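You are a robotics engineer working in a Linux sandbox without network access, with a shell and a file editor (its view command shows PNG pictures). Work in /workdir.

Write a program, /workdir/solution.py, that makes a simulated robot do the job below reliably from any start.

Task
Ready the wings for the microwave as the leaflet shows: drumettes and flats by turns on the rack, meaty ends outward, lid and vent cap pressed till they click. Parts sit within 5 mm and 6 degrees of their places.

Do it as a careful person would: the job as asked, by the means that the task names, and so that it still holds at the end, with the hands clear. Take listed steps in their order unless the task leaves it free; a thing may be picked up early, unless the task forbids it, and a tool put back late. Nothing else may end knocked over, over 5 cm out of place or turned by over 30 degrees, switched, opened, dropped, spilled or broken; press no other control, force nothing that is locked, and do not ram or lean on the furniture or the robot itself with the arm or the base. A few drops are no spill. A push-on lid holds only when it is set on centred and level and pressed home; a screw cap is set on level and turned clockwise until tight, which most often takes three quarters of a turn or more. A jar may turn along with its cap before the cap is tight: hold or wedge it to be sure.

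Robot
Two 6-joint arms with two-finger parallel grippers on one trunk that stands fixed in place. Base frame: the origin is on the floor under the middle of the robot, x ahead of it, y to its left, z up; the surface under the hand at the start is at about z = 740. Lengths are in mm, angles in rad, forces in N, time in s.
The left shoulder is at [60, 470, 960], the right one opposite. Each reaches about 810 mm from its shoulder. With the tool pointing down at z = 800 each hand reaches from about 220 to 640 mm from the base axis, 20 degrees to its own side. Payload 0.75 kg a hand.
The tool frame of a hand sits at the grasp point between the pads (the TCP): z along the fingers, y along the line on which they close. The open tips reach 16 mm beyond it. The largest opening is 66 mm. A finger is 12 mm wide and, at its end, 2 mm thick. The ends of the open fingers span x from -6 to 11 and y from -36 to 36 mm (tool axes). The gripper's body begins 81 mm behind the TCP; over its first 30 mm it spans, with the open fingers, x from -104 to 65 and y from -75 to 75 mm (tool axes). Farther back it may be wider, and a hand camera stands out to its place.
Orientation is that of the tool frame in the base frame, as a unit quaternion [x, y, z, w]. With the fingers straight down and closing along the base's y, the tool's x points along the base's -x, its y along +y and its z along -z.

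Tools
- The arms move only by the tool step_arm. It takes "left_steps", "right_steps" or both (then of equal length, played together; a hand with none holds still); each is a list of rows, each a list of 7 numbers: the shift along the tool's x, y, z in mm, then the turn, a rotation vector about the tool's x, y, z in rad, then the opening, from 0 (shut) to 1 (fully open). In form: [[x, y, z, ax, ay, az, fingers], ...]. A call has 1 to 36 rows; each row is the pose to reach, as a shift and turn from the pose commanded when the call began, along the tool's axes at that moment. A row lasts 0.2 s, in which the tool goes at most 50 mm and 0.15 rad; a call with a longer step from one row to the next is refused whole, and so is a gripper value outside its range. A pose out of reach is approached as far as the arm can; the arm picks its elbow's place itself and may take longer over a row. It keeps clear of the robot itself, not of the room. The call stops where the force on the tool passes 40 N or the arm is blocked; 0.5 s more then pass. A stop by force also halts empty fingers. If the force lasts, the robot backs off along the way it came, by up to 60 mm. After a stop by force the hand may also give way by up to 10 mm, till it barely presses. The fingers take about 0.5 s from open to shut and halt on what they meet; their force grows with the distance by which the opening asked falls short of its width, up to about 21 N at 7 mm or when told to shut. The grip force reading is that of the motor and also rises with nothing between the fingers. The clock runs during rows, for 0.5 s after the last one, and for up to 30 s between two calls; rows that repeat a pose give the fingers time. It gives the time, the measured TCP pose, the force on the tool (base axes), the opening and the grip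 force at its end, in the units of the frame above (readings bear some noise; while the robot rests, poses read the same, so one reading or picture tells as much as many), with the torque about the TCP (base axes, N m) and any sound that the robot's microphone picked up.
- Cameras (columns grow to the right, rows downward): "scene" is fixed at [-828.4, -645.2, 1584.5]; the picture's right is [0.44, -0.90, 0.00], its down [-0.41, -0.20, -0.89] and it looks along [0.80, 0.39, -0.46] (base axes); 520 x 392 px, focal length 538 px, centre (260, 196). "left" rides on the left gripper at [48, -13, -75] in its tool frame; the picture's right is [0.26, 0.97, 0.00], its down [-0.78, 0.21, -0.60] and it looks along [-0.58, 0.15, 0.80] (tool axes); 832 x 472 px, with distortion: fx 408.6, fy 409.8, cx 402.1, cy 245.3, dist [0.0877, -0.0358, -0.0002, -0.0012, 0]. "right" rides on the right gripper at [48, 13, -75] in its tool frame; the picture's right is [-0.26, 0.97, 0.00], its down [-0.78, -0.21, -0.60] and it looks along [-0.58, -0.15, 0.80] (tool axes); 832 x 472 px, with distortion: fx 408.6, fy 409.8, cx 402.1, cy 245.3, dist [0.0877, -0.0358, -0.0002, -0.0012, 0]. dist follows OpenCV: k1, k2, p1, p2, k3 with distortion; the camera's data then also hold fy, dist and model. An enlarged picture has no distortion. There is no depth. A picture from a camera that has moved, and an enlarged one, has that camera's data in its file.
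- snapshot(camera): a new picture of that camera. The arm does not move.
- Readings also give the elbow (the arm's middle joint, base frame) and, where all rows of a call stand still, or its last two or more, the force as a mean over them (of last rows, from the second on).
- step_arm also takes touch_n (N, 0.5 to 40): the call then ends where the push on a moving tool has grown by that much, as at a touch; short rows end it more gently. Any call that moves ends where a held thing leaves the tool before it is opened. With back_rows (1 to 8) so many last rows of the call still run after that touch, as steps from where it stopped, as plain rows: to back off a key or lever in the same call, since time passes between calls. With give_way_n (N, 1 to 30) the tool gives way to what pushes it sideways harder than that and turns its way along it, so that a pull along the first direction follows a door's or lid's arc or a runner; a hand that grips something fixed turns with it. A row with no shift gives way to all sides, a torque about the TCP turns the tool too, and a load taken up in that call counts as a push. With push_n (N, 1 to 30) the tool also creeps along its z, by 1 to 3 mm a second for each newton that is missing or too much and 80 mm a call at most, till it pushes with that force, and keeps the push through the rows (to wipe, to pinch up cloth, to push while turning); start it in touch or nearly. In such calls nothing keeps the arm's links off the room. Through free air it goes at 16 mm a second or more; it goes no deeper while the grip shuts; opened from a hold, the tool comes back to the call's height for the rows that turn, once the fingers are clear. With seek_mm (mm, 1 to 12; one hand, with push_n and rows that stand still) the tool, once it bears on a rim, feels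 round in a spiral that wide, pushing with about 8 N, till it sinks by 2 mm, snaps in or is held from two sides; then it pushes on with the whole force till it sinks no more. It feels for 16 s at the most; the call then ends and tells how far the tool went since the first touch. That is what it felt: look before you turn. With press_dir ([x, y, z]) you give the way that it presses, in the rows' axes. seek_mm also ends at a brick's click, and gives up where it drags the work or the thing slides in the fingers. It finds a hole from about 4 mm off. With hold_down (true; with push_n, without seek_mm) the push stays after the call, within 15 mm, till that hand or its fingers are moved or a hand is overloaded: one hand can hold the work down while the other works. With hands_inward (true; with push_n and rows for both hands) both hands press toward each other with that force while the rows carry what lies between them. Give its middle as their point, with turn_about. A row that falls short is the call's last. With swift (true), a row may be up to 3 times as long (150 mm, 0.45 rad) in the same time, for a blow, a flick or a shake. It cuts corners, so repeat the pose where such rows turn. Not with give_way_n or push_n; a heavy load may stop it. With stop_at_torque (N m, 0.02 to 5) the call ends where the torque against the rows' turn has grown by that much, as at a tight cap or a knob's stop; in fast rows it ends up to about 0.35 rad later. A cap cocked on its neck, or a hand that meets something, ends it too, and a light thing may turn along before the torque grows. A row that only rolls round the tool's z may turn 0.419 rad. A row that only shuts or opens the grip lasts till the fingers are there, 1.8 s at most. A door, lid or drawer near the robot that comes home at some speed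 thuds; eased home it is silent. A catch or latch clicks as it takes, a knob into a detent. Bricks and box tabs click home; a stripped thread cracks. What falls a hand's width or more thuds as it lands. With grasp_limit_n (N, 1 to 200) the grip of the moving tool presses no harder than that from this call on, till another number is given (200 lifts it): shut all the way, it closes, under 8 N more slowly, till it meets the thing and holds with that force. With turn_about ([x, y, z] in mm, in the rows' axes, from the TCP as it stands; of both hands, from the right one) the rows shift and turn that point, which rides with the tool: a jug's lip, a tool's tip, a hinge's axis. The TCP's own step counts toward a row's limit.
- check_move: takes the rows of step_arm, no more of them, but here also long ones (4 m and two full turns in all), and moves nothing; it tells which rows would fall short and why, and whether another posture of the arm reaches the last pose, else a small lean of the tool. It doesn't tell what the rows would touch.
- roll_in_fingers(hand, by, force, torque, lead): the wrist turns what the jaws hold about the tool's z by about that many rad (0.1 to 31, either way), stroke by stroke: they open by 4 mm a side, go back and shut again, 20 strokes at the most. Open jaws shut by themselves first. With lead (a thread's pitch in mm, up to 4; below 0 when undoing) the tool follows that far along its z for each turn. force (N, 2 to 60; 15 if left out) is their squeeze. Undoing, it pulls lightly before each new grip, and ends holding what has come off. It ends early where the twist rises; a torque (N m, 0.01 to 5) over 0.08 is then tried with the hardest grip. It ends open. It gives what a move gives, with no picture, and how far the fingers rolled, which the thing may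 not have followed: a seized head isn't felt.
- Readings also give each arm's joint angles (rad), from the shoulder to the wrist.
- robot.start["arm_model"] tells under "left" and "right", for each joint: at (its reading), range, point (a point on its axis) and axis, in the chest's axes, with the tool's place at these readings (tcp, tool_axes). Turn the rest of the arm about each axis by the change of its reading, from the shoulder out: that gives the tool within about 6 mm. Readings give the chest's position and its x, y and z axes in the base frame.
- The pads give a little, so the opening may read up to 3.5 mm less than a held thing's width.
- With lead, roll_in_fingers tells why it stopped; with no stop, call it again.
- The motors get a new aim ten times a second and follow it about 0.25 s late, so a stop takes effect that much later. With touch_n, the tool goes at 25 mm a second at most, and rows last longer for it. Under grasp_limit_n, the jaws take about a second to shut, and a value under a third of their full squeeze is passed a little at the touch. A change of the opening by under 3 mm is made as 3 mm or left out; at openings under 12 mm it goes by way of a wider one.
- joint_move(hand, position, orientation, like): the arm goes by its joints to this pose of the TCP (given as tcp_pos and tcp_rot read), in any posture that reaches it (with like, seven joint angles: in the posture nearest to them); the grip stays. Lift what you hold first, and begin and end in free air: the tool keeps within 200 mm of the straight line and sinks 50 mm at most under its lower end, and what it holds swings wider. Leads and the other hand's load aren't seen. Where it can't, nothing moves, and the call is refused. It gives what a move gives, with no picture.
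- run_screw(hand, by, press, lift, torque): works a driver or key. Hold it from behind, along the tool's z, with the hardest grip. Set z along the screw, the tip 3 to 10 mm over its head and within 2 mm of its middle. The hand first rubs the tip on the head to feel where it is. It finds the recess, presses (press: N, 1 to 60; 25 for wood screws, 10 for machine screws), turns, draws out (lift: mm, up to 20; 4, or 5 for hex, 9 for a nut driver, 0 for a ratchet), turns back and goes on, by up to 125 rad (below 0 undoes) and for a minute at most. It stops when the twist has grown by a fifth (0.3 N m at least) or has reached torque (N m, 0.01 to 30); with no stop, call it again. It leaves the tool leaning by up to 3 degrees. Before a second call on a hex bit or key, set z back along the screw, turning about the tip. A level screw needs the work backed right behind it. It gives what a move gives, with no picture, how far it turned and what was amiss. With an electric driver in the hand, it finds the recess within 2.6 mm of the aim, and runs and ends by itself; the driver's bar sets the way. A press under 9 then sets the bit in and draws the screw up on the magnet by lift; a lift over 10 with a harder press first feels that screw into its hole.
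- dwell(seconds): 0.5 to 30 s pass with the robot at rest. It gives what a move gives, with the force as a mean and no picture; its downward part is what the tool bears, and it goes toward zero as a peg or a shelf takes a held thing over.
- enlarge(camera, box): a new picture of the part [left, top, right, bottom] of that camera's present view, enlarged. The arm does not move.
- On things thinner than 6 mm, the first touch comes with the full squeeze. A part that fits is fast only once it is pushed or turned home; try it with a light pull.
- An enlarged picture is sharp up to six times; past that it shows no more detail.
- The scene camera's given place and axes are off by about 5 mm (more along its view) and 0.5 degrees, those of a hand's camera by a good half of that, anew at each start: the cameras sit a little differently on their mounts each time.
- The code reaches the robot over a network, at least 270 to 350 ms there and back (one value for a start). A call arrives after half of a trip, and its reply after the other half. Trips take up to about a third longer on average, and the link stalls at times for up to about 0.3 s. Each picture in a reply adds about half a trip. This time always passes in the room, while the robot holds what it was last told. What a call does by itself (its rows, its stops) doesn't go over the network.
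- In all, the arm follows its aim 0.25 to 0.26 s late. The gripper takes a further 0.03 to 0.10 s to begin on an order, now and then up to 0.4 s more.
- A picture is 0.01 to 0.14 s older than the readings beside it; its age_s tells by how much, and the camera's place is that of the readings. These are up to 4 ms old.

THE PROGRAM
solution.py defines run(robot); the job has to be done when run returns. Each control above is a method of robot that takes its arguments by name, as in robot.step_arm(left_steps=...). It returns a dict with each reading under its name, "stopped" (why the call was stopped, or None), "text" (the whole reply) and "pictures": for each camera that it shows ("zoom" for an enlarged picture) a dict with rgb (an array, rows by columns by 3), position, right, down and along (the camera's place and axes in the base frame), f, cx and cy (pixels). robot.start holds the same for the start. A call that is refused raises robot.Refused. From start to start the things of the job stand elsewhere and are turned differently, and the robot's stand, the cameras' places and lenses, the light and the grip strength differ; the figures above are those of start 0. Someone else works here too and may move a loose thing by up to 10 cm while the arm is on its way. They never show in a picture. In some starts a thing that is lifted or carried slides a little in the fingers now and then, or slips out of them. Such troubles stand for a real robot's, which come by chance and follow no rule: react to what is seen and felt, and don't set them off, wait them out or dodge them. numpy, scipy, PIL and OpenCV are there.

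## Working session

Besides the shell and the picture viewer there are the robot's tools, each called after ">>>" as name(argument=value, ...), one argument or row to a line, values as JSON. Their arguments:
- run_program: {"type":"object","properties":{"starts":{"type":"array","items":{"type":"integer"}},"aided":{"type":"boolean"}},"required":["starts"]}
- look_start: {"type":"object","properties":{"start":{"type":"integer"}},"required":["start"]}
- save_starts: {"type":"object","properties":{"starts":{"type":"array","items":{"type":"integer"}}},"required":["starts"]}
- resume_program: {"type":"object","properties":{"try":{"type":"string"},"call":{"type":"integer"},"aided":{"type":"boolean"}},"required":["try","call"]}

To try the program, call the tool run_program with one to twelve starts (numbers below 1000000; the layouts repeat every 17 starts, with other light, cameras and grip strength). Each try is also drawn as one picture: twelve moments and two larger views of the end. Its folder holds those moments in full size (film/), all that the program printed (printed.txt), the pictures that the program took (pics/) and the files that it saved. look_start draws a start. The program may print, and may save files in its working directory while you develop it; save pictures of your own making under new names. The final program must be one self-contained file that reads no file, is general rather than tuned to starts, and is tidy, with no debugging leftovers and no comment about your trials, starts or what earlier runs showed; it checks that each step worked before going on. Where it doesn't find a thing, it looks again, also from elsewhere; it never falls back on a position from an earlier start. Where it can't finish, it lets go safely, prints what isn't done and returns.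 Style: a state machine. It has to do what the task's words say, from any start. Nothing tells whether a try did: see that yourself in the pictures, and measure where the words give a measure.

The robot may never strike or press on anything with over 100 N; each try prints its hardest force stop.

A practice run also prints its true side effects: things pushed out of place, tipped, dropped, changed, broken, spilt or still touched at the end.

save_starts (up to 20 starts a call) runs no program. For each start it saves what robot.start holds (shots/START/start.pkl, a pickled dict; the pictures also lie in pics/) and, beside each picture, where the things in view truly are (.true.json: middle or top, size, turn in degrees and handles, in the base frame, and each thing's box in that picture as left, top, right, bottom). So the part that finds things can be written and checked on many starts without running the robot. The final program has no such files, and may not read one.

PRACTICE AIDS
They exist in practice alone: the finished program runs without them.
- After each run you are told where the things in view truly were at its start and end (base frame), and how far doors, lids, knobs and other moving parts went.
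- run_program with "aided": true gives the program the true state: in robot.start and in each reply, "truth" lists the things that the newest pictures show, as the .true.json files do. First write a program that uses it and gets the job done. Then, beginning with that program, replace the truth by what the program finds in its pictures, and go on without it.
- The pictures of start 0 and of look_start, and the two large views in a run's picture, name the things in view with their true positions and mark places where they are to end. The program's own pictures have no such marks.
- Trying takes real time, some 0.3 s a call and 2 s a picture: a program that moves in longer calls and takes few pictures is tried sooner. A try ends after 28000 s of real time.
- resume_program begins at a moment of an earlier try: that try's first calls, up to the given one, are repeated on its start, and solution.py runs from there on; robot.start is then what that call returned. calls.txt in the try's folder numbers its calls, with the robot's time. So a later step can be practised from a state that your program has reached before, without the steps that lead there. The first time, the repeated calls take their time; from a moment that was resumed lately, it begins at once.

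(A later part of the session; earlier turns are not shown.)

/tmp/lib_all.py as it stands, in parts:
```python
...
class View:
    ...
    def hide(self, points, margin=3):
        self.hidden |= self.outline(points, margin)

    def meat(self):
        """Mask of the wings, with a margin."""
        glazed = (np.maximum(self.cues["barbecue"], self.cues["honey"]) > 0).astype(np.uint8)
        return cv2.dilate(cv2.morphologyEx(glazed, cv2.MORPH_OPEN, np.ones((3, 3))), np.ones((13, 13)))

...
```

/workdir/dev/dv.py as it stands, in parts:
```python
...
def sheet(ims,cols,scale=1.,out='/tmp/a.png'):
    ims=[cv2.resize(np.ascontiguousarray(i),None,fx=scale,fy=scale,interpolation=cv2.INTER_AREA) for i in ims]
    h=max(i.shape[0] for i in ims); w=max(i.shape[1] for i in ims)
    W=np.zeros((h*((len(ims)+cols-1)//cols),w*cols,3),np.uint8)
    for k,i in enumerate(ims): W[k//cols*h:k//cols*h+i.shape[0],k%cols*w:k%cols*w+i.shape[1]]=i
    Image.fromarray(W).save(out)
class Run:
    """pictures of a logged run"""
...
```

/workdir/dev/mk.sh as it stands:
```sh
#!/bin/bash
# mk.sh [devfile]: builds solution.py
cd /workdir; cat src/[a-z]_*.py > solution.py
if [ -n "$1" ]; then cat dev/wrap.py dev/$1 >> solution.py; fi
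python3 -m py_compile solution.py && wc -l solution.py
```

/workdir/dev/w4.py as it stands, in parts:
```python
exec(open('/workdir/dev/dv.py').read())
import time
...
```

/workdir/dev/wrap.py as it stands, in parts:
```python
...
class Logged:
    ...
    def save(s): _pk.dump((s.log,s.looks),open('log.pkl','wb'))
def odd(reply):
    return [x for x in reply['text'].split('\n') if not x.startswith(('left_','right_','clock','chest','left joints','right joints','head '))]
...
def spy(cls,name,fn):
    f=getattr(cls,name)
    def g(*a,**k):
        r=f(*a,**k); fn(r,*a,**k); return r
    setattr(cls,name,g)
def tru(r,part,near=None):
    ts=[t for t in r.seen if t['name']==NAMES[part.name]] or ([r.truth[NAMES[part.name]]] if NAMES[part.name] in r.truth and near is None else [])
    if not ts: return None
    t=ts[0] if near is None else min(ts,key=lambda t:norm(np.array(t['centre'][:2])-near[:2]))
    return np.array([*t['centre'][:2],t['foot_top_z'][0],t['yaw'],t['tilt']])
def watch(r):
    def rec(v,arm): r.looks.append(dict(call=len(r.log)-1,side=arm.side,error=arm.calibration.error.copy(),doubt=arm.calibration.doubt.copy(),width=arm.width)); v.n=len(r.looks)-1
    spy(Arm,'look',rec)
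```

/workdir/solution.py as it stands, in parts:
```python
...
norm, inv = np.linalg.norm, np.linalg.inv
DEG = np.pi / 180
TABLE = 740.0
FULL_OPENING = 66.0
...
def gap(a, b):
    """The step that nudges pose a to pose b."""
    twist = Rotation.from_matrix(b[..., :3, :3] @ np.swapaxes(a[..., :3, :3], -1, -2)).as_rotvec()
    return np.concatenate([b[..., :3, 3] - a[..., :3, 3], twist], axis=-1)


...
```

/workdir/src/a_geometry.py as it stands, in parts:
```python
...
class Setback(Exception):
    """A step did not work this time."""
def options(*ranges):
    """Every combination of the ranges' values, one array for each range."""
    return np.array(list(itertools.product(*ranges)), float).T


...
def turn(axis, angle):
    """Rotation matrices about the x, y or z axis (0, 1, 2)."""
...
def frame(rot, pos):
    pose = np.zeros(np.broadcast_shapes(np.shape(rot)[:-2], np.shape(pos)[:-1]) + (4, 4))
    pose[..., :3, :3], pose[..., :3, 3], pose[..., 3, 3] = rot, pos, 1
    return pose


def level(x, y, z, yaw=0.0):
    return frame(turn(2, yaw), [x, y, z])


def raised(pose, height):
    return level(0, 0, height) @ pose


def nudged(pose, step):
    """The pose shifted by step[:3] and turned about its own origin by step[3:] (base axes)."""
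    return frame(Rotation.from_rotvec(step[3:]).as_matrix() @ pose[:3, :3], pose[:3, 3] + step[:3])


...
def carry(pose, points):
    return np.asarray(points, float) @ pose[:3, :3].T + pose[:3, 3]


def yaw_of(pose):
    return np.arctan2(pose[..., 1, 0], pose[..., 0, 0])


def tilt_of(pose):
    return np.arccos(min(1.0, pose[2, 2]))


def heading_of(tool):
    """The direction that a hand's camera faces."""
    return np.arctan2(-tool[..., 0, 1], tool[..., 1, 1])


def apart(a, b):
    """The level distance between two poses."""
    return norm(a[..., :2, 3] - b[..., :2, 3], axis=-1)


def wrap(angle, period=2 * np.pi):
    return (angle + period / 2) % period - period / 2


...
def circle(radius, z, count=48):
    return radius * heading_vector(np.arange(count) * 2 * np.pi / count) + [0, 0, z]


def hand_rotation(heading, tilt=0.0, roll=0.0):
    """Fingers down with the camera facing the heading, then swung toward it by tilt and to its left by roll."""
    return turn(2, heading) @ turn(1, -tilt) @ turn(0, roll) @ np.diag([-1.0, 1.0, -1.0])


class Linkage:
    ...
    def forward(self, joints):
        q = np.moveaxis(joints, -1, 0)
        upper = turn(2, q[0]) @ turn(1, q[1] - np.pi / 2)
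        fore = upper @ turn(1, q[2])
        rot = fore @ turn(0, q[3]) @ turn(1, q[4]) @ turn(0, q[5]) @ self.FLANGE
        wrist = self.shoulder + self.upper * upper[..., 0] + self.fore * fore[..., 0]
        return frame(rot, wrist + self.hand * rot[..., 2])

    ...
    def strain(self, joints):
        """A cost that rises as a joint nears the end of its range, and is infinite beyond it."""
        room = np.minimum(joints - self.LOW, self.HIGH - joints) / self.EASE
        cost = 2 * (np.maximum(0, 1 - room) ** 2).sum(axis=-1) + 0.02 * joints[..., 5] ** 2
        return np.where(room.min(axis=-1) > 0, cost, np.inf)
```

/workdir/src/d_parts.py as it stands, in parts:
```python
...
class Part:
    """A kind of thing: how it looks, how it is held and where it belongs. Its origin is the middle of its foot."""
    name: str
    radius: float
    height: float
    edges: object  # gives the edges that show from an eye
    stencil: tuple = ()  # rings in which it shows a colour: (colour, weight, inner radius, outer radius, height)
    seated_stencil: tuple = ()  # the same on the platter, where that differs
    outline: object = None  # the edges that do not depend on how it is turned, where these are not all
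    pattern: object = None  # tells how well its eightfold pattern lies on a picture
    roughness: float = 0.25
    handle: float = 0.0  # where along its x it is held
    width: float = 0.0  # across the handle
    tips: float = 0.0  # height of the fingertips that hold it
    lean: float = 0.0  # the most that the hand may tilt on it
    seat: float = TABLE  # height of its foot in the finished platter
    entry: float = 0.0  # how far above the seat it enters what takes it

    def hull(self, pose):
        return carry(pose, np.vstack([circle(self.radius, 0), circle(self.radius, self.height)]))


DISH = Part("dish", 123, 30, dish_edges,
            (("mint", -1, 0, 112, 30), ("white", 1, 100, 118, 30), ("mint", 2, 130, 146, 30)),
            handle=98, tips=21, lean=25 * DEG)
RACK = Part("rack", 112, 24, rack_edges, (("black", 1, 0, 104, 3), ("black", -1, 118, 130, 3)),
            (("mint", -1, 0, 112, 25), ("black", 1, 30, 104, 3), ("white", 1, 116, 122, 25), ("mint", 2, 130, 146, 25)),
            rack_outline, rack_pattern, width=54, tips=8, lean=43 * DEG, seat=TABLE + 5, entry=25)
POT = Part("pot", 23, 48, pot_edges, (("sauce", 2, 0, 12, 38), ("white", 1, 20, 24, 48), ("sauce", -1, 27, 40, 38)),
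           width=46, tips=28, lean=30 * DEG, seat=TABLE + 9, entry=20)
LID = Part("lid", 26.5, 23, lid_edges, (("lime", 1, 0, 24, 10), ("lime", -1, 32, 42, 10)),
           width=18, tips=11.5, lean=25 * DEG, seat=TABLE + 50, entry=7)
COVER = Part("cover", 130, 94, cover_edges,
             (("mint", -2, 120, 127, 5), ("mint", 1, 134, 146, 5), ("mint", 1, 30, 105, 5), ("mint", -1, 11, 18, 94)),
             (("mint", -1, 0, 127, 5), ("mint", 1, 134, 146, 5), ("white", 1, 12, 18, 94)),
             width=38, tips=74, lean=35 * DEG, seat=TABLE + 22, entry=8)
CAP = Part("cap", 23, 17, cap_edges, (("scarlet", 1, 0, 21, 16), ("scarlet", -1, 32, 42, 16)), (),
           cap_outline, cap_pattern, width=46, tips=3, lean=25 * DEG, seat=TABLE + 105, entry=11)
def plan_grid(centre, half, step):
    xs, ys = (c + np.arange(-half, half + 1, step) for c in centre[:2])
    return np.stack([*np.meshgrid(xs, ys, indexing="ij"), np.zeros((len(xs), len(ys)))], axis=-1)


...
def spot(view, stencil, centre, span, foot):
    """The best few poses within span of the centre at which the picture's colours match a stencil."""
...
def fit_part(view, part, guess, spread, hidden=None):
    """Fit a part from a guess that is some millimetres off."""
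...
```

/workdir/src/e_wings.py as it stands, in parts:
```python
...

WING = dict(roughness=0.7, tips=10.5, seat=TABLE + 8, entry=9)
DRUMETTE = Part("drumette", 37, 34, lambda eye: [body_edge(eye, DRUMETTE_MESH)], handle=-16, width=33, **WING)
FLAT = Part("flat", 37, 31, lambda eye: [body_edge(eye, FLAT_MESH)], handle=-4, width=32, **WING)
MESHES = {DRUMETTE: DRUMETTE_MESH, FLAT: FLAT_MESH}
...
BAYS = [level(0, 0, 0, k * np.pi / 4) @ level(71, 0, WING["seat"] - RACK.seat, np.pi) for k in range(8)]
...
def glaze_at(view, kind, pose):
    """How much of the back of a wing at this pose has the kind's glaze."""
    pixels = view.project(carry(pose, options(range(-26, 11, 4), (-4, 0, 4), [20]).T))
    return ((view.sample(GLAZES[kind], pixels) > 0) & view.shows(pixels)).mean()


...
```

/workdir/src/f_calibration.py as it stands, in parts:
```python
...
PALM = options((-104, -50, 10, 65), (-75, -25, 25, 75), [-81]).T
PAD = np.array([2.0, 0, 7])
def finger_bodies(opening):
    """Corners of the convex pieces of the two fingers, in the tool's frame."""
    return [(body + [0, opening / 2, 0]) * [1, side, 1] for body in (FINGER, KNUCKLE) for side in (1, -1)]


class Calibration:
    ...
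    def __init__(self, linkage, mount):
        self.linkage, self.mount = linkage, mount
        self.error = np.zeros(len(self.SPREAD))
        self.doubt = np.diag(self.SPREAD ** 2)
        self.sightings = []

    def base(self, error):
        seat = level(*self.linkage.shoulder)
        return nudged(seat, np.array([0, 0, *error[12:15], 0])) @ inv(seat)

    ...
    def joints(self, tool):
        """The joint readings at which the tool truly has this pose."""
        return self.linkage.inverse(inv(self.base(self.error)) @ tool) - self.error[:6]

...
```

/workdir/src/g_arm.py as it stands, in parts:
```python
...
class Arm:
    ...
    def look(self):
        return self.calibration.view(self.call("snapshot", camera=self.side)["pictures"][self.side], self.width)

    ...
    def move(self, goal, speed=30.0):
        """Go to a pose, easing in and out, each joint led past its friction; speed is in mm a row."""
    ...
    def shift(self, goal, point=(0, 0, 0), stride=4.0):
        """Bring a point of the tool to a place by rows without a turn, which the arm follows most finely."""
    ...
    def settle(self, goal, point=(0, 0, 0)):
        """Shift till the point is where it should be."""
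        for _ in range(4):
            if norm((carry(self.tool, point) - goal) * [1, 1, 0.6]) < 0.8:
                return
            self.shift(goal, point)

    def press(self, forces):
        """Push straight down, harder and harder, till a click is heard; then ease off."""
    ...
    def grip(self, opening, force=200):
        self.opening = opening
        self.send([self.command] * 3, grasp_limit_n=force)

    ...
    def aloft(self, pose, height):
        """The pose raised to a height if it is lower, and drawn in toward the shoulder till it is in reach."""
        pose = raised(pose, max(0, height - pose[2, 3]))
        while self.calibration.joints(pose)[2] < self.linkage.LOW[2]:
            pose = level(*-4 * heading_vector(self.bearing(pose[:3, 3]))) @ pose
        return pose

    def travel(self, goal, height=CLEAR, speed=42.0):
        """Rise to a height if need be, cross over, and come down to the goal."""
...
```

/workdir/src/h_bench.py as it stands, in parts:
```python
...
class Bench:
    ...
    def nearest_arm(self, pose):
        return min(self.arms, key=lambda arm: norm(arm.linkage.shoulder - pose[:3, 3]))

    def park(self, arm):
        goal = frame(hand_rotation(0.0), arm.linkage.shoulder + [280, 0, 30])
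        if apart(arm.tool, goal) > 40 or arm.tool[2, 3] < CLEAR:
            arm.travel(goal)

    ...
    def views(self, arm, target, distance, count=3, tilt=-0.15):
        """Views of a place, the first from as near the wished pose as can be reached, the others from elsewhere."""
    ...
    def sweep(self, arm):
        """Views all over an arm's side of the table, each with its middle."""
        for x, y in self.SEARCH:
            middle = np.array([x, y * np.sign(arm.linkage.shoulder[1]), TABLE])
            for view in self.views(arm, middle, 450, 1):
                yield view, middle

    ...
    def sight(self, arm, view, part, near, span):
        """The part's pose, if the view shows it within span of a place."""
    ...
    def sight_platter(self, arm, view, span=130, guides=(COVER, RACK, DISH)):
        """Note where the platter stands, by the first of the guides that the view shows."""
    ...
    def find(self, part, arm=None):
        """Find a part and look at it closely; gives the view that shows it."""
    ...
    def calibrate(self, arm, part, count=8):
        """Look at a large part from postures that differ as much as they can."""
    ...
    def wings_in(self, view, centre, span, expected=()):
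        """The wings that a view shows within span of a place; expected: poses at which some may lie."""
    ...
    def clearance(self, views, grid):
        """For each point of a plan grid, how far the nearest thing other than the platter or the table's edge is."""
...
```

```bash
cd /workdir; cat > src/i_hands.py <<'E'


# ---------------------------------------------------------------- handling things

Plan = namedtuple("Plan", "cost arm tool")
Hold = namedtuple("Hold", "arm part pose origin")  # pose: of the part, in the tool's frame


def grips(part):
    """Tool poses, in the part's frame, in which the fingers can take it."""
    tilts = np.linspace(0, part.lean, 10)
    if part in MESHES:
        heading, outward, roll = options((0, np.pi), np.arange(-20, 31, 5) * DEG, (-4 * DEG, 0, 4 * DEG))
        tilt = outward * np.cos(heading)
    else:
        heading, tilt, roll = options(np.arange(12) * np.pi / 6 if part is DISH else [0], tilts, [0])
    pads = np.outer(part.tips + 9 * np.cos(tilt) + 6 * abs(np.sin(tilt)), [0, 0, 1]) + [part.handle, 0, 0]
    return frame(hand_rotation(heading, tilt, roll), pads) @ level(*-PAD)


def alike(a, b, distance, angle):
    step = gap(a, b)
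    return norm(step[:3]) < distance and norm(step[3:]) < angle


class Hands(Bench):
    """Picks parts up and sets them down."""
    LIFT = 25  # how far a part is moved straight up or down beyond its entry

    def __init__(self, robot):
        super().__init__(robot)
        self.hold = None

    def use(self, arm):
        return arm if self.hold else super().use(arm)

    def crowding(self, tools, part, place):
        """How deep the open hand would reach into the things around a part's place."""
        hand = np.vstack([*finger_bodies(part.width + 20), PALM])
        points = np.swapaxes(tools[..., :3, :3] @ hand.T, -1, -2) + tools[..., None, :3, 3]
        spared = [part] + (self.platter if apart(place, self.places[DISH]) < DISH.radius or part is DISH else [])
        depth = np.zeros(tools.shape[:-2])
        for other, pose in self.places.items():
            if other not in spared:
                inside = np.minimum(other.radius + 10 - norm(points[..., :2] - pose[:2, 3], axis=-1),
                                    pose[2, 3] + other.height + 6 - points[..., 2])
                depth = np.maximum(depth, inside.max(axis=-1))
        return depth

    def stances(self, arm, part, place, tools):
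        """For tool poses in the frame of a part at a place: how each is best turned about it, and the cost."""
        spins = np.zeros((1, len(tools)))
        if part not in (DISH, *MESHES):
            spins = np.arange(-16, 16)[:, None] * np.pi / 16 + heading_of(arm.tool) - heading_of(place @ tools)
        poses = place @ frame(turn(2, spins), np.zeros(3)) @ tools
        change = np.minimum(0.3, norm(poses[..., :3, :3] - arm.tool[:3, :3], axis=(-1, -2)))
        cost = np.maximum(arm.strain(poses), arm.strain(raised(poses, part.entry + self.LIFT)))
        cost += 0.3 * self.crowding(poses, part, place) + 0.4 * change
        return poses[cost.argmin(axis=0), np.arange(len(tools))], cost.min(axis=0)

    def plan(self, part, source, target, arms=None):
        """The easiest way to take a part from one place to another, with the tool's pose at the first."""
        tools, plans = grips(part), []
        for arm in arms or self.arms:
            (poses, here), (_, there) = (self.stances(arm, part, place, tools) for place in (source, target))
            cost = here + there + 1.5 * np.arccos(-tools[:, 2, 2].clip(-1, 1)) ** 2 + 3 * abs(tools[:, 2, 1])
            plans.append(Plan(cost.min(), arm, poses[cost.argmin()]))
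        return min(plans, key=lambda plan: plan.cost)

    def approach(self, arm, part, source, target, locate):
        """Hover over a part till locate, given a view, finds it where the hand aims; gives it and the tool's pose."""
        aimed = None
        for _ in range(5):
            cost, _, tool = self.plan(part, source, target, [arm])
            if not np.isfinite(cost):
                raise Setback(f"the {part.name} or its place is out of reach")
            if aimed is not None and alike(aimed, tool, 12, 0.2):
                return source, tool
            self.use(arm).travel(arm.aloft(raised(tool, 55) @ level(15, 0, 0), 0))
            aimed, source = tool, locate(arm.look())
            if source is None:
                break
        raise Setback(f"the {part.name} is no longer where it was")

    def reach(self, arm, tool, opening):
        arm.grip(opening)
        arm.move(raised(tool, self.LIFT), 15)
        arm.shift(tool[:3, 3])
        arm.settle(tool[:3, 3])

    def withdraw(self, arm, opening):
        arm.grip(min(FULL_OPENING, opening))
        arm.shift(arm.tool[:3, 3] + [0, 0, 35], stride=6)
        arm.grip(FULL_OPENING)
        self.stays.clear()

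    def pick(self, arm, part, source, target, locate):
        source, tool = self.approach(arm, part, source, target, locate)
        self.reach(arm, tool, min(FULL_OPENING, part.width + 20))
        arm.grip(0, part.squeeze)
        if abs(arm.width + 1.5 - part.width) > 6:
            self.withdraw(arm, part.width + 20)
            raise Setback(f"the fingers missed the {part.name}")
        pose = inv(arm.tool) @ source
        pose[1, 3] -= carry(pose, [part.handle, 0, part.tips + 9])[1]
        self.hold = Hold(arm, part, pose, source)
        self.look_in_hand()
        arm.shift(arm.tool[:3, 3] + [0, 0, self.LIFT])
        self.places.pop(part, None)
        self.astray.discard(part)

    def look_in_hand(self):
        """Check how the held part sits in the fingers; gives the view, with the part masked."""
        arm, part, pose, _ = self.hold
        if arm.width < part.width / 2:
            raise Setback(f"the {part.name} has slipped out")
        view = arm.look()
        hidden = view.hidden if part in MESHES else view.hidden | view.meat()
        fast, slid = (fit_part(view, part, view.tool @ pose, spread, hidden)
                      for spread in ([1.5, 1.5, 1, 0.01, 0.01, 0.03], [6, 6, 6, 0.15, 0.15, 0.15]))
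        fit = slid if slid.share > fast.share + 0.12 else fast
        if fit.share > 0.4:
            self.hold = self.hold._replace(pose=inv(view.tool) @ fit.pose)
        if part in (POT, LID, CAP):
            view.hide(part.hull(view.tool @ self.hold.pose), 6)
        return view

    def stance(self, target):
        """The tool's pose that has the held part at a place."""
        arm, part, pose, _ = self.hold
        (tool,), (cost,) = self.stances(arm, part, target, inv(pose)[None])
        if not np.isfinite(cost):
            raise Setback(f"the place for the {part.name} is out of reach")
        return tool

    def bring(self, goal):
        """Take the held part to a tool pose, no higher than it takes to clear what stands near the way."""
        arm, part, pose, _ = self.hold
        if alike(arm.tool, goal, 35, 0.3) and apart(arm.tool, goal) < 15:
            return arm.move(goal, 10)
        way = arm.linkage.forward(arm.linkage.way(arm.joints, arm.calibration.joints(goal), np.linspace(0, 1, 20)))
        tops = [place[2, 3] + other.height for other, place in self.places.items()
                if apart(way, place).min() < other.radius + part.radius + 45]
        foot = max(tops + [WING["seat"] + DRUMETTE.height]) + 16
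        arm.travel(goal, foot + goal[2, 3] - (goal @ pose)[2, 3], 30)

    def put(self, target, locate):
        """Set the held part down on its place, which locate finds anew in each view. The fingers keep their hold."""
        arm, part = self.hold.arm, self.hold.part
        height, low = part.entry + self.LIFT, part.entry + 6
        for _ in range(8):
            aimed = self.stance(target)
            self.bring(raised(aimed, height))
            target = locate(self.look_in_hand())
            if target is None:
                raise Setback(f"the place for the {part.name} is not to be seen")
            goal = self.stance(target)
            if height > low or not alike(arm.tool, raised(goal, low), 7, 2 * DEG):
                height = low if alike(aimed, goal, 12, 0.2) else part.entry + self.LIFT
            elif self.lower(target, low):
                return target
        raise Setback(f"the {part.name} does not go into its place")

    def lower(self, target, height):
        """Let the held part down from straight above; if it lands on something higher, lift it again."""
        arm, foot = self.hold.arm, self.hold.pose[:3, 3]
        arm.settle(target[:3, 3] + [0, 0, height], foot)
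        arm.shift(target[:3, 3] - [0, 0, 1], foot, 3)
        self.look_in_hand()
        pose = arm.tool @ self.hold.pose
        if pose[2, 3] < target[2, 3] + 4 and tilt_of(pose) < 6 * DEG:
            return True
        arm.shift(target[:3, 3] + [0, 0, height], foot)
        return False

    def release(self):
        (arm, part, pose, _), self.hold = self.hold, None
        if part not in MESHES:
            self.places[part] = arm.tool @ pose
        self.withdraw(arm, part.width + 13)

    def let_go(self):
        """Put back what is held, or note where it fell, and open the hands."""
        if self.hold:
            arm, part, pose, origin = self.hold
            arm.grip(0, part.squeeze)
            if arm.width > part.width / 2:
                goal = self.stance(origin)
                self.bring(raised(goal, self.LIFT))
                arm.shift(goal[:3, 3])
            self.release()
            if part not in MESHES:
                self.astray.add(part)
                self.places[part] = level(*self.places[part][:2, 3], TABLE)
        for arm in self.arms:
            if arm.opening < FULL_OPENING:
                self.withdraw(arm, arm.width + 13)

    def witness(self, arm):
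        """The dish's place, from the idle arm's view of it under the held rack."""
        held, watcher = arm.tool @ self.hold.pose, self.other(arm)
        for view in self.views(watcher, self.places[DISH][:3, 3], 400, tilt=0.1):
            view.hide(carry(arm.tool, np.vstack([*finger_bodies(arm.width), PALM])), 10)
            fits = [fit_part(view, RACK, guess, [8, 8, 2, 0.02, 0.02, 0.05])
                    for guess in (held, *spot(view, RACK.stencil, held[:3, 3], 30, held[2, 3]))]
            rack = max(fits, key=lambda fit: fit.share)
            view.hide(carry(rack.pose, circle(RACK.radius, 3)))
            if rack.share > 0.4 and self.sight(watcher, view, DISH, self.places[DISH][:3, 3], 140) is not None:
                self.places[DISH] = level(*(held - rack.pose)[:2, 3], 0) @ self.places[DISH]
                return True
        return False

    def drag_ends(self, step):
        """The dish's poses, with x along the way, before and after it is drawn by a level step."""
        source = level(*self.places[DISH][:3, 3], np.arctan2(step[1], step[0]))
        return source, source @ level(norm(step) + 14, 0, 0)

    def drag(self, arm, step):
        """Draw the dish along the table with the shut fingers inside its wall."""
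        source, target = self.drag_ends(step)

        def locate(view):
            if self.sight_platter(arm, view, 30, (DISH, RACK)) and apart(self.places[DISH], source) < 30:
                return self.drag_ends(step)[0]
            return None

        source, tool = self.approach(arm, DISH, source, target, locate)
        self.reach(arm, tool, 0)
        arm.shift(tool[:3, 3] + (norm(step) + 14) * source[:3, 0], stride=8)
        self.places.update({part: level(*step, 0) @ self.places[part] for part in self.platter})
        arm.shift(arm.tool[:3, 3] - 10 * source[:3, 0])
        self.withdraw(arm, 0)
E
cat > src/j_job.py <<'E'


# ---------------------------------------------------------------- the job

class Job:
    """The state machine. Each state looks before it acts, so it can be run again after a setback."""
    SETBACKS = 7  # a state is given up after so many in a row
    BASES = {RACK: DISH, POT: RACK, LID: POT, COVER: DISH, CAP: COVER}
    GUIDES = {COVER: (LID,), CAP: (COVER, LID)}  # what shows the platter's place past a held part
    FORCES = {LID: (10, 15, 20, 26), CAP: (13, 17, 21, 26)}

    def __init__(self, robot):
        self.hands = Hands(robot)
        self.states = [
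            ("looking round", self.survey),
            ("dish in reach", self.place_dish),
            ("rack in the dish", lambda: self.seat(RACK)),
            ("dish in reach", self.place_dish),
            ("sauce pot in the hub", lambda: self.seat(POT)),
            ("lid clicked on", lambda: self.seat(LID)),
            ("dish in reach", self.place_dish),
            ("drumettes on the rack", lambda: self.lay(DRUMETTE)),
            ("flats on the rack", lambda: self.lay(FLAT)),
            ("cover on the dish", lambda: self.seat(COVER)),
            ("vent cap clicked on", lambda: self.seat(CAP))]
        self.latched = set()
        self.pan = None
        self.parity = self.corrections = 0

    def run(self):
        state = setbacks = 0
        while state < len(self.states) and setbacks < self.SETBACKS:
            name, step = self.states[state]
            try:
                self.hands.let_go()
                state, setbacks = state + step(), 0
            except Setback as setback:
                print(f"{name}: {setback}")
                setbacks += 1
        self.stand_clear()
        left_over = dict.fromkeys(name for name, _ in self.states[state:])
        print("Not done: " + ", ".join(left_over) if left_over else "The wings are ready for the microwave.")

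    def stand_clear(self):
        for _ in range(3):
            try:
                self.hands.let_go()
                for arm in self.hands.arms:
                    self.hands.park(arm)
                return
            except Setback as setback:
                print(f"standing clear: {setback}")

    # Each state gives True when it is done, and False when it has made headway and is to run again.

    def survey(self):
        hands = self.hands
        hands.calibrate(hands.left, RACK)
        hands.calibrate(hands.right, DISH)
        for arm in (hands.right, hands.left):
            for view, middle in hands.sweep(arm):
                for part in self.BASES.keys() - hands.places.keys():
                    hands.sight(arm, view, part, middle, 330)
                if hands.places.keys() >= self.BASES.keys():
                    return True
        return True

    def place_dish(self):
        """Draw the dish to where both arms reach it, and bring their frames to agree there."""
        hands = self.hands
        arm = hands.nearest_arm(hands.places[DISH])
        hands.find(DISH, arm)
        way = self.way_for_dish(arm)
        if way:
            hands.drag(*way)
            return False
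        seen = []
        for arm in (hands.left, hands.right):
            hands.find(DISH, arm)
            seen.append(hands.places[DISH])
        if apart(*seen) > 40:
            raise Setback("the dish has moved")
        hands.left.calibration.shift += (seen[1] - seen[0])[:3, 3]
        hands.stays.clear()
        return True

    def awkwardness(self, points):
        left, right = (norm(points - arm.linkage.shoulder[:2], axis=-1) for arm in self.hands.arms)
        beyond = np.maximum(0, [left - 560, right - 575, left - 680, right - 625])
        return np.tensordot([1, 2, 4, 4], beyond, 1) / 20

    def way_for_dish(self, arm):
        """An arm and a step over free table that bring the dish to a clearly better place, if there are such."""
        hands = self.hands
        start = hands.places[DISH][:2, 3]
        if self.awkwardness(start) < 0.8:
            return None
        grid = plan_grid(start, 450, 5.0)
        room = hands.clearance(list(hands.views(arm, [*(start + [400, 0]) / 2, TABLE], 450)), grid)
        steps = grid[room > 140][:, :2] - start
        cells = ((np.linspace(0, 1, 30)[:, None, None] * steps + 450) / 5).round().astype(int)
        steps = steps[room[cells[..., 0], cells[..., 1]].min(axis=0) > min(132, room[90, 90] - 3)]
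        gains = self.awkwardness(start) - self.awkwardness(start + steps) - norm(steps, axis=1) / 400
        for best in np.argsort(-gains)[:(gains > 0.6).sum():5]:
            plan = hands.plan(DISH, *hands.drag_ends(steps[best]))
            if plan.cost < 4:
                return plan.arm, steps[best]
        return None

    def seat_of(self, part):
        return level(*self.hands.places[self.BASES[part]][:2, 3], part.seat)

    def seat(self, part):
        """Put a round part on the platter, press it home if it latches, and check it."""
        hands = self.hands
        if part not in hands.platter:
            self.fetch(part)
        if part in self.FORCES and part not in self.latched:
            self.press_home(part)
        for view in hands.views(hands.right, self.seat_of(part)[:3, 3] + [0, 0, part.height / 2], 300):
            base = DISH if part is RACK else LID if part is COVER else self.BASES[part] if part is CAP else RACK
            if hands.sight_platter(hands.right, view, guides=[base]):
                pose = hands.sight(hands.right, view, part, self.seat_of(part)[:3, 3], 15)
                if pose is not None and apart(pose, self.seat_of(part)) < 3.5:
                    return True
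        hands.platter.remove(part)
        hands.astray.add(part)
        self.latched.discard(part)
        raise Setback(f"the {part.name} does not sit right")

    def fetch(self, part):
        hands = self.hands
        hands.find(part)
        arm = hands.plan(part, hands.places[part], self.seat_of(part)).arm
        hands.find(DISH, arm)

        def locate_seat(view):
            guides = self.GUIDES.get(part, (RACK, DISH))
            seen = hands.witness(arm) if part is RACK else hands.sight_platter(arm, view, guides=guides)
            return self.seat_of(part) if seen else None

        hands.pick(arm, part, hands.places[part], self.seat_of(part),
                   lambda view: hands.sight(arm, view, part, hands.places[part][:3, 3], 110))
        clicks = arm.clicks
        hands.put(self.seat_of(part), locate_seat)
        if part in self.FORCES and arm.clicks == clicks:
            arm.press(self.FORCES[part][:3])
        if arm.clicks > clicks:
            self.latched.add(part)
        hands.release()
        hands.places[part] = level(*hands.places[part][:2, 3], part.seat, yaw_of(hands.places[part]))
        hands.platter.append(part)

    def press_home(self, part):
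        raise Setback("no click")

    def inspect(self):
        """The rack's bays, and the wings that lie on the platter."""
        hands = self.hands
        near = norm(hands.places[DISH][:2, 3] - hands.left.linkage.shoulder[:2]) < 620
        arm, found = hands.left if near else hands.right, []
        hands.find(DISH, arm) if False else None
        for view in hands.views(arm, hands.places[DISH][:3, 3] + [0, 0, 20], 290, 4, -0.35):
            if hands.sight_platter(arm, view, guides=[RACK]):
                rack = hands.places[RACK]
                hands.sight(arm, view, DISH, rack[:3, 3], 15)
                bays = [rack @ bay for bay in BAYS]
                wings = [wing._replace(pose=rack @ wing.pose) for wing in found]
                wings += [new for new in hands.wings_in(view, rack[:3, 3], 110, bays)
                          if all(apart(new.pose, wing.pose) > 22 for wing in wings)]
                found = [wing._replace(pose=inv(rack) @ wing.pose) for wing in wings]
                taken = [bay for bay in bays if sum(glaze_at(view, kind, bay) for kind in MESHES) > 0.4]
                if all(any(apart(bay, wing.pose) < 40 for wing in wings) for bay in taken):
                    return bays, wings
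        hands.find(DISH)
        raise Setback("the wings on the rack are not clearly seen")

    def lies_in(self, wing, bay):
        slack = 1.3 if self.corrections > 3 else 1.0
        return apart(wing.pose, bay) < 3.3 * slack and abs(wrap(yaw_of(wing.pose) - yaw_of(bay))) < 4 * DEG * slack

    def lay(self, kind):
        """Lay one wing, or put one right. A wing for a bay that only the other arm reaches goes by way of a near one."""
        hands = self.hands
        bays, wings = self.inspect()
        votes = Counter((int(np.argmin(apart(np.array(bays), wing.pose))) + (wing.kind is FLAT)) % 2 for wing in wings)
        if votes[1 - self.parity] > votes[self.parity] + 1:
            self.parity = 1 - self.parity
        own = {each: sorted(bays[(self.parity + (each is FLAT)) % 2::2],
                            key=lambda bay: -norm(bay[:3, 3] - hands.left.linkage.shoulder)) for each in MESHES}
        relay = own[FLAT][-1]

        def free(each, mover=None):
            return [bay for bay in own[each] if all(apart(bay, w.pose) > 30 for w in wings if w is not mover)]

        for wing in wings:
            waiting = apart(wing.pose, relay) < 30 and free(wing.kind)
            if waiting or not any(self.lies_in(wing, bay) for bay in own[wing.kind]):
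                goals = free(wing.kind) if waiting else sorted(free(wing.kind, wing), key=lambda b: apart(b, wing.pose))
                if goals:
                    self.corrections += not waiting
                    self.move_wing(wing, goals[0])
                    return False
        if not free(kind):
            return True
        loose = self.loose_wings(kind)
        for goal, limit in ((free(kind)[0], 3.0), (relay, np.inf)):
            cost, wing = min(((hands.plan(kind, wing.pose, goal).cost, wing) for wing in loose), key=lambda c: c[0])
            if cost < limit:
                self.move_wing(wing, goal)
                return False
        raise Setback(f"no {kind.name} can be brought to the rack")

    def loose_wings(self, kind):
        """Wings of a kind that lie in the pan, or else anywhere on the table."""
        hands = self.hands
        at_pan = [] if self.pan is None else ((view, self.pan) for view in hands.views(hands.left, self.pan, 330, 2))
        for view, middle in itertools.chain(at_pan, hands.sweep(hands.left), hands.sweep(hands.right)):
            wings = [wing for wing in hands.wings_in(view, middle, 260)
                     if apart(wing.pose, hands.places[DISH]) > DISH.radius]
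            if any(wing.kind is kind for wing in wings):
                self.pan = np.mean([wing.pose[:3, 3] for wing in wings], axis=0)
                return [wing for wing in wings if wing.kind is kind]
        raise Setback(f"no {kind.name} is to be seen")

    def move_wing(self, wing, goal):
        hands = self.hands
        arm, bay = hands.plan(wing.kind, wing.pose, goal).arm, inv(hands.places[RACK]) @ goal

        def locate_wing(view):
            seen = [w for w in hands.wings_in(view, wing.pose[:3, 3], 30, [wing.pose]) if w.kind is wing.kind]
            return min(seen, key=lambda w: apart(w.pose, wing.pose)).pose if seen else None

        hands.pick(arm, wing.kind, wing.pose, goal, locate_wing)
        hands.put(goal, lambda view: hands.places[RACK] @ bay if hands.sight_platter(arm, view) else None)
        hands.release()


def run(robot):
    Job(robot).run()
E
python3 - <<'E'
p='/workdir/src/d_parts.py'; s=open(p).read()
s=s.replace("    tips: float = 0.0","    squeeze: float = 200.0  # the most that the fingers may press on it, in N\n    tips: float = 0.0")
open(p,'w').write(s)
p='/workdir/src/e_wings.py'; s=open(p).read()
s=s.replace("WING = dict(roughness=0.7, tips=10.5,","WING = dict(roughness=0.7, squeeze=5, tips=10.5,")
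open(p,'w').write(s)
p='/workdir/src/f_calibration.py'; s=open(p).read()
s=s.replace("""        self.sightings = []
""","""        self.shift = np.zeros(3)  # makes this arm's frame agree with the other's
        self.sightings = []
""")
s=s.replace("""        return nudged(seat, np.array([0, 0, *error[12:15], 0])) @ inv(seat)""","""        return nudged(seat, np.array([*self.shift[:2], *error[12:15], 0])) @ inv(seat)""")
open(p,'w').write(s)
p='/workdir/src/j_job.py'; s=open(p).read()
s=s.replace("        hands.find(DISH, arm) if False else None\n","")
open(p,'w').write(s)
E
cat > dev/z1.py <<'E'
def tline(r,part,pose):
    t=tru(r,part,pose[:3,3]) if part in MESHES else tru(r,part)
    if t is None: return 'no truth'
    return 'err %s yaw %.1f tilt %.1f/%.0f'%((pose[:3,3]-t[:3]).round(1),np.degrees(wrap(yaw_of(pose)-np.radians(t[3]),2*np.pi if part in MESHES else np.pi/4)),np.degrees(tilt_of(pose)),t[4])
_run=run
def run(robot):
    r=Logged(robot); watch(r); J=Job(r); H=J.hands; out=open('trace.txt','w'); last={}
    def P(*a): print(len(r.log)-1,'L%d'%(len(r.looks)-1),*a,file=out); out.flush()
    g=globals(); f0=g['fit_part']
    def fp(view,part,*a,**k):
        f=f0(view,part,*a,**k); last.setdefault('fits',[]).append('%.2f/%d'%(f.share,f.count)); return f
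    g['fit_part']=fp
    def fits(): return ' '.join(last.pop('fits',[]))
    spy(Bench,'sight',lambda res,s,arm,view,part,near,span:P('  sight',arm.side,part.name,None if res is None else '%s %s'%(res[:3,3].round(1),tline(r,part,res)),fits()))
    spy(Bench,'wings_in',lambda res,s,*a:(fits(),[P('  wing',w.kind.name,w.pose[:3,3].round(1),tline(r,w.kind,w.pose),'sure %.2f'%w.sure) for w in res]))
    spy(Hands,'look_in_hand',lambda res,s:P('  held',s.hold.part.name,s.hold.pose[:3,3].round(1),(s.hold.arm.tool@s.hold.pose)[:3,3].round(1),tline(r,s.hold.part,s.hold.arm.tool@s.hold.pose),fits(),'w',s.hold.arm.width))
    spy(Hands,'approach',lambda res,s,arm,part,*a:P('approach',arm.side,part.name,'tool',res[1][:3,3].round(),'lean %.0f'%np.degrees(np.arccos(-res[1][2,2])),'q',arm.calibration.joints(res[1])))
    spy(Hands,'reach',lambda res,s,arm,tool,o:P(' reached',gap(tool,arm.tool)/[1,1,1,DEG,DEG,DEG]))
    spy(Hands,'lower',lambda res,s,t,h:P(' lowered',res,gap(t,s.hold.arm.tool@s.hold.pose)/[1,1,1,DEG,DEG,DEG],'q',s.hold.arm.joints,'F',s.hold.arm.reply[s.hold.arm.side+'_contact_force']))
    spy(Hands,'witness',lambda res,s,arm:P('  witness',res,s.places[DISH][:3,3].round(1),tline(r,DISH,s.places[DISH]),fits()))
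    spy(Hands,'drag',lambda res,s,arm,step:P('dragged',arm.side,step))
    spy(Arm,'press',lambda res,a,f:P(' pressed',a.clicks,[(np.round(x[2][a.side+'_contact_force']),np.round(x[2][a.side+'_tcp_pos'],1)) for x in r.log[-5:] if a.side+'_tcp_pos' in x[2]]))
    spy(Arm,'take_in',lambda res,a,rep:[P('  !!',x) for x in odd(rep) if x and not x.startswith('stops so')])
    spy(Job,'move_wing',lambda res,s,w,goal:P('MOVED',w.kind.name,'corrections',s.corrections))
    def wrapstate(name,f):
        def h():
            P('STATE',name,'cpu %.0f'%_tm.process_time())
            try: return f()
            except Setback as e: P('SETBACK',e); raise
        return h
    J.states=[(n,wrapstate(n,f)) for n,f in J.states]
    try: J.run()
    except Exception: _tb.print_exc()
    finally: r.save(); print('calls',len(r.log),'looks',len(r.looks),'clock',H.left.reply['clock'],H.right.reply['clock'])
E
dev/mk.sh z1.py
```

```text
1532 solution.py
```

>>> run_program(
  starts=[0],
  aided=true,
)

```text
start 0: the program ran to its end; ended at 554 s after 274 calls; force stops 0; side effects: cook rack is still touched; picture: runs/017_start0/film.png
truly, at the start (base frame, mm): round baking dish middle [565.0, 3.0, 755.0], turned -2.0 degrees; crisping rack middle [681.0, 302.0, 752.0], turned -73.0 degrees; barbecue drumette middle [367.0, 396.0, 762.0], turned 4.0 degrees; honey wing flat middle [460.0, 332.0, 760.0], turned -3.0 degrees; barbecue drumette middle [365.0, 204.0, 762.0], turned 178.0 degrees; honey wing flat middle [460.0, 268.0, 760.0], turned 2.0 degrees; barbecue drumette middle [365.0, 332.0, 762.0], turned -177.0 degrees; honey wing flat middle [460.0, 396.0, 760.0], turned -5.0 degrees; barbecue drumette middle [367.0, 268.0, 762.0], turned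 5.0 degrees; honey wing flat middle [461.0, 204.0, 760.0], turned 176.0 degrees; sauce pot middle [330.0, 114.0, 764.0], turned -52.0 degrees; splash cover middle [507.0, -311.0, 787.0], turned -84.0 degrees; sauce pot lid middle [307.0, -293.0, 751.0], turned 78.0 degrees; vent cap middle [322.0, -386.0, 748.0], turned -169.0 degrees; wing pan middle [413.0, 300.0, 747.0], turned -90.0 degrees
truly, at the end (base frame, mm): round baking dish middle [429.0, -21.0, 755.0], turned -4.0 degrees; crisping rack middle [425.0, -24.0, 788.0], turned -74.0 degrees; barbecue drumette middle [367.0, 396.0, 762.0], turned 4.0 degrees; honey wing flat middle [460.0, 332.0, 760.0], turned -3.0 degrees; barbecue drumette middle [365.0, 204.0, 762.0], turned 178.0 degrees; honey wing flat middle [460.0, 268.0, 760.0], turned 2.0 degrees; barbecue drumette middle [365.0, 332.0, 762.0], turned -177.0 degrees; honey wing flat middle [460.0, 396.0, 760.0], turned -5.0 degrees; barbecue drumette middle [367.0, 268.0, 762.0], turned 5.0 degrees; honey wing flat middle [461.0, 204.0, 760.0], turned 176.0 degrees; sauce pot middle [330.0, 114.0, 764.0], turned -52.0 degrees; splash cover middle [507.0, -311.0, 787.0], turned -84.0 degrees; sauce pot lid middle [307.0, -293.0, 751.0], turned 78.0 degrees; wing pan middle [413.0, 300.0, 747.0], turned -90.0 degrees; leaflet middle [859.0, -149.0, 873.0], turned -96.0 degrees
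rack in the dish: the right arm stopped: out of reach
rack in the dish: the left arm stopped: out of reach
rack in the dish: the left arm stopped: out of reach
rack in the dish: the left arm stopped: out of reach
rack in the dish: the left arm stopped: out of reach
rack in the dish: the left arm stopped: out of reach
rack in the dish: the left arm stopped: out of reach
standing clear: the left arm stopped: out of reach
standing clear: the left arm stopped: out of reach
standing clear: the left arm stopped: out of reach
Not done: rack in the dish, dish in reach, sauce pot in the hub, lid clicked on, drumettes on the rack, flats on the rack, cover on the dish, vent cap clicked on
calls 275 looks 60 clock 554.1 530.9
```

```bash
cd /workdir; cut -c1-230 runs/017_start0/trace.txt | head -130
```

```text
0 L-1 STATE looking round cpu 1
5 L0   sight left rack [681.3 315.3 740. ] err [ 0.3 13.3  0. ] yaw 2.6 tilt 0.0/0 0.87/299
8 L1   sight left rack [685.  302.1 740. ] err [4.  0.1 0. ] yaw 0.0 tilt 0.0/0 0.91/480
11 L2   sight left rack [684.7 300.7 740. ] err [ 3.7 -1.3  0. ] yaw -0.1 tilt 0.0/0 0.76/474
15 L3   sight left rack [683.5 300.4 740. ] err [ 2.5 -1.6  0. ] yaw -0.1 tilt 0.0/0 0.78/519
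19 L4   sight left rack [683.3 300.4 740. ] err [ 2.3 -1.6  0. ] yaw -0.3 tilt 0.0/0 0.83/504
22 L5   sight left rack [682.4 300.5 740. ] err [ 1.4 -1.5  0. ] yaw -0.3 tilt 0.0/0 0.82/528
26 L6   sight left rack [682.6 300.5 740. ] err [ 1.6 -1.5  0. ] yaw -0.3 tilt 0.0/0 0.82/542
29 L7   sight left rack [682.6 300.7 740. ] err [ 1.6 -1.3  0. ] yaw -0.3 tilt 0.0/0 0.89/562
34 L8   sight left rack [682.5 300.7 740. ] err [ 1.5 -1.3  0. ] yaw -0.2 tilt 0.0/0 0.88/397
40 L9   sight right dish [562.3   0.7 740. ] err [-2.7 -2.3  0. ] yaw 1.3 tilt 0.0/0 0.92/36
43 L10   sight right dish [569.2  -7.5 740. ] err [  4.2 -10.5   0. ] yaw 0.8 tilt 0.0/0 0.96/68
46 L11   sight right dish [570.2  -6.1 740. ] err [ 5.2 -9.1  0. ] yaw 1.1 tilt 0.0/0 0.95/113
49 L12   sight right dish [568.4  -5.3 740. ] err [ 3.4 -8.3  0. ] yaw 0.9 tilt 0.0/0 0.96/105
52 L13   sight right dish [568.7  -5.  740. ] err [ 3.7 -8.   0. ] yaw 1.0 tilt 0.0/0 1.00/117
55 L14   sight right dish [569.2  -4.8 740. ] err [ 4.2 -7.8  0. ] yaw 1.0 tilt 0.0/0 0.96/112
59 L15   sight right dish [568.8  -4.9 740. ] err [ 3.8 -7.9  0. ] yaw 0.9 tilt 0.0/0 0.96/77
63 L16   sight right dish [568.7  -4.6 740. ] err [ 3.7 -7.6  0. ] yaw 0.9 tilt 0.0/0 0.97/97
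66 L17   sight right dish [569.   -4.6 740. ] err [ 4.  -7.6  0. ] yaw 0.9 tilt 0.0/0 0.94/103
69 L18   sight right lid None 0.00/0 0.00/0
69 L18   sight right cover [ 507.9 -318.   740. ] err [ 0.9 -7.   0. ] yaw -6.0 tilt 0.0/0 0.61/99
69 L18   sight right pot None 
69 L18   sight right cap None 0.00/0 0.00/0
72 L19   sight right lid [ 307.7 -298.4  740. ] err [ 0.7 -5.4  0. ] yaw 12.0 tilt 0.0/0 0.98/64
72 L19   sight right pot None 
72 L19   sight right cap None 0.52/42 0.04/1 0.00/0
75 L20   sight right pot None 
75 L20   sight right cap [ 321.3 -391.6  740. ] err [-0.7 -5.6  0. ] yaw 1.7 tilt 0.0/0 0.57/59
78 L21   sight right pot None 
81 L22   sight right pot None 0.00/0 0.07/1 0.00/0
84 L23   sight right pot None 0.21/6
89 L24   sight left pot None 0.00/0 0.27/11 0.14/6
92 L25   sight left pot None 0.00/0 0.00/0 0.00/0
95 L26   sight left pot None 0.00/0 0.18/5 0.00/0
98 L27   sight left pot None 
101 L28   sight left pot None 1.00/1 0.12/7 0.12/6
104 L29   sight left pot None 
104 L29 STATE dish in reach cpu 12
109 L30   sight right dish [568.5  -5.4 740. ] err [ 3.5 -8.4  0. ] yaw 0.9 tilt 0.0/0 0.99/79
122 L34   sight right dish [567.5  -5.3 740. ] err [ 2.5 -8.3  0. ] yaw 1.0 tilt 0.0/0 0.65/54
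122 L34 approach right dish tool [477. -40. 778.] lean 8 q [ 0.8   1.2   0.69  0.06  1.1  -0.12]
129 L34  reached [ 0.67  0.06 -0.21  0.03 -0.09  0.25]
134 L34 dragged right [-90. -35.]
134 L34 STATE dish in reach cpu 13
138 L35   sight right dish [480.9 -40.7 740. ] err [ 3.9 -7.7  0. ] yaw 2.0 tilt 0.0/0 0.99/77
151 L39   sight right dish [480.9 -40.9 740. ] err [ 3.9 -7.9  0. ] yaw 2.0 tilt 0.0/0 0.93/71
151 L39 approach right dish tool [383. -41. 778.] lean 14 q [ 1.    0.98  1.14 -0.22  0.9   1.14]
156 L39  reached [-0.44  0.5  -0.04  0.05 -0.3   0.04]
161 L39 dragged right [-40.   0.]
161 L39 STATE dish in reach cpu 14
165 L40   sight right dish [445.1 -41.1 740. ] err [ 4.1 -7.1  0. ] yaw 1.0 tilt 0.0/0 0.99/79
180 L44   sight left dish [446.4 -40.8 740. ] err [ 5.4 -6.8  0. ] yaw 1.0 tilt 0.0/0 0.58/39
180 L44 approach left dish tool [379.  27. 777.] lean 0 q [-0.95  1.09  0.9  -0.    1.15 -0.21]
187 L44  reached [-0.21 -0.7   0.34 -0.29 -0.18  0.04]
192 L44 dragged left [-20.  20.]
192 L44 STATE dish in reach cpu 15
198 L45   sight right dish [433.  -28.4 740. ] err [ 4.  -7.4  0. ] yaw 3.0 tilt 0.0/0 1.00/79
212 L49   sight left dish [430.2 -21.5 740. ] err [ 1.2 -0.5  0. ] yaw 3.1 tilt 0.0/0 1.00/79
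217 L50   sight right dish [433.2 -28.1 740. ] err [ 4.2 -7.1  0. ] yaw 3.0 tilt 0.0/0 1.00/78
217 L50 STATE rack in the dish cpu 16
222 L51   sight left rack [685.4 294.  740. ] err [ 4.4 -8.   0. ] yaw -0.3 tilt 0.0/0 0.89/502
225 L52   sight left dish [433.1 -27.7 740. ] err [ 4.1 -6.7  0. ] yaw 3.0 tilt 0.0/0 0.96/79
229 L53   sight left rack [685.  294.3 740. ] err [ 4.  -7.7  0. ] yaw -0.2 tilt 0.0/0 0.81/249
229 L53 approach left rack tool [685. 294. 766.] lean 19 q [-0.26  1.28  0.61 -0.04  0.93  0.05]
236 L53  reached [-0.8   0.44 -1.7   0.06  0.06 -0.12]
238 L54   held rack [ 6.7 -0.6 22.5] [684.1 294.1 741.6] err [ 4.1 -6.9  1.6] yaw -0.4 tilt 0.3/0 0.70/135 0.72/138 w 53.3
243 L55   held rack [ 6.6 -0.5 22.5] [432.5 -28.1 796.1] err [ 3.5 -7.1  1.1] yaw 0.5 tilt 0.2/0 0.67/128 0.66/127 w 53.3
246 L56   sight right dish [432.3 -28.8 740. ] err [ 3.3 -7.8  0. ] yaw 3.0 tilt 0.0/0 0.79/155 0.21/46 0.84/27
246 L56   witness True [431.3 -30.4 740. ] err [ 2.3 -9.4  0. ] yaw 3.0 tilt 0.0/0 
248 L57   held rack [ 6.6 -0.5 22.4] [429.3 -28.7 777.2] err [ 4.3 -6.7  1.2] yaw 0.5 tilt 0.4/0 0.68/131 0.70/134 w 53.3
256 L59   !! right hand out of reach, approached as far as the arm can: row 17 (row 17: the arm would meet the other arm; short by 5.0 mm and 0.035 rad)
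256 L59 SETBACK the right arm stopped: out of reach
258 L59   !! left hand out of reach, approached as far as the arm can: row 1 (row 1: the arm would meet the other arm; short by 21.0 mm and 0.017 rad)
260 L59   !! left hand out of reach, approached as far as the arm can: row 1 (row 1: the arm would meet the other arm; short by 41.0 mm and 0.07 rad)
262 L59   !! left hand out of reach, approached as far as the arm can: row 1 (row 1: the arm would meet the other arm; short by 39.0 mm and 0.07 rad)
264 L59   !! left hand out of reach, approached as far as the arm can: row 1 (row 1: the arm would meet the other arm; short by 41.0 mm and 0.07 rad)
266 L59   !! left hand out of reach, approached as far as the arm can: row 1 (row 1: the arm would meet the other arm; short by 40.0 mm and 0.07 rad)
268 L59   !! left hand out of reach, approached as far as the arm can: row 1 (row 1: the arm would meet the other arm; short by 39.0 mm and 0.07 rad)
270 L59   !! left hand out of reach, approached as far as the arm can: row 1 (row 1: the arm would meet the other arm; short by 42.0 mm and 0.07 rad)
272 L59   !! left hand out of reach, approached as far as the arm can: row 1 (row 1: the arm would meet the other arm; short by 40.0 mm and 0.07 rad)
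274 L59   !! left hand out of reach, approached as far as the arm can: row 1 (row 1: the arm would meet the other arm; short by 40.0 mm and 0.07 rad)
```

```bash
cd /workdir; cat > /tmp/t.py <<'E'
exec(open('/workdir/dev/dv.py').read())
R=Run(sys.argv[1]); ims=[]
for i in map(int,sys.argv[4:]):
    v=R.view(i); im=v.rgb.copy(); cv2.putText(im,str(i),(8,30),0,1,(255,0,255),2); ims.append(im)
sheet(ims,int(sys.argv[2]),float(sys.argv[3]))
E
cp /tmp/t.py dev/show.py; python3 dev/show.py 017 2 0.8 22 24 25 28 56 58 59 57
```

```text
(no output)
```

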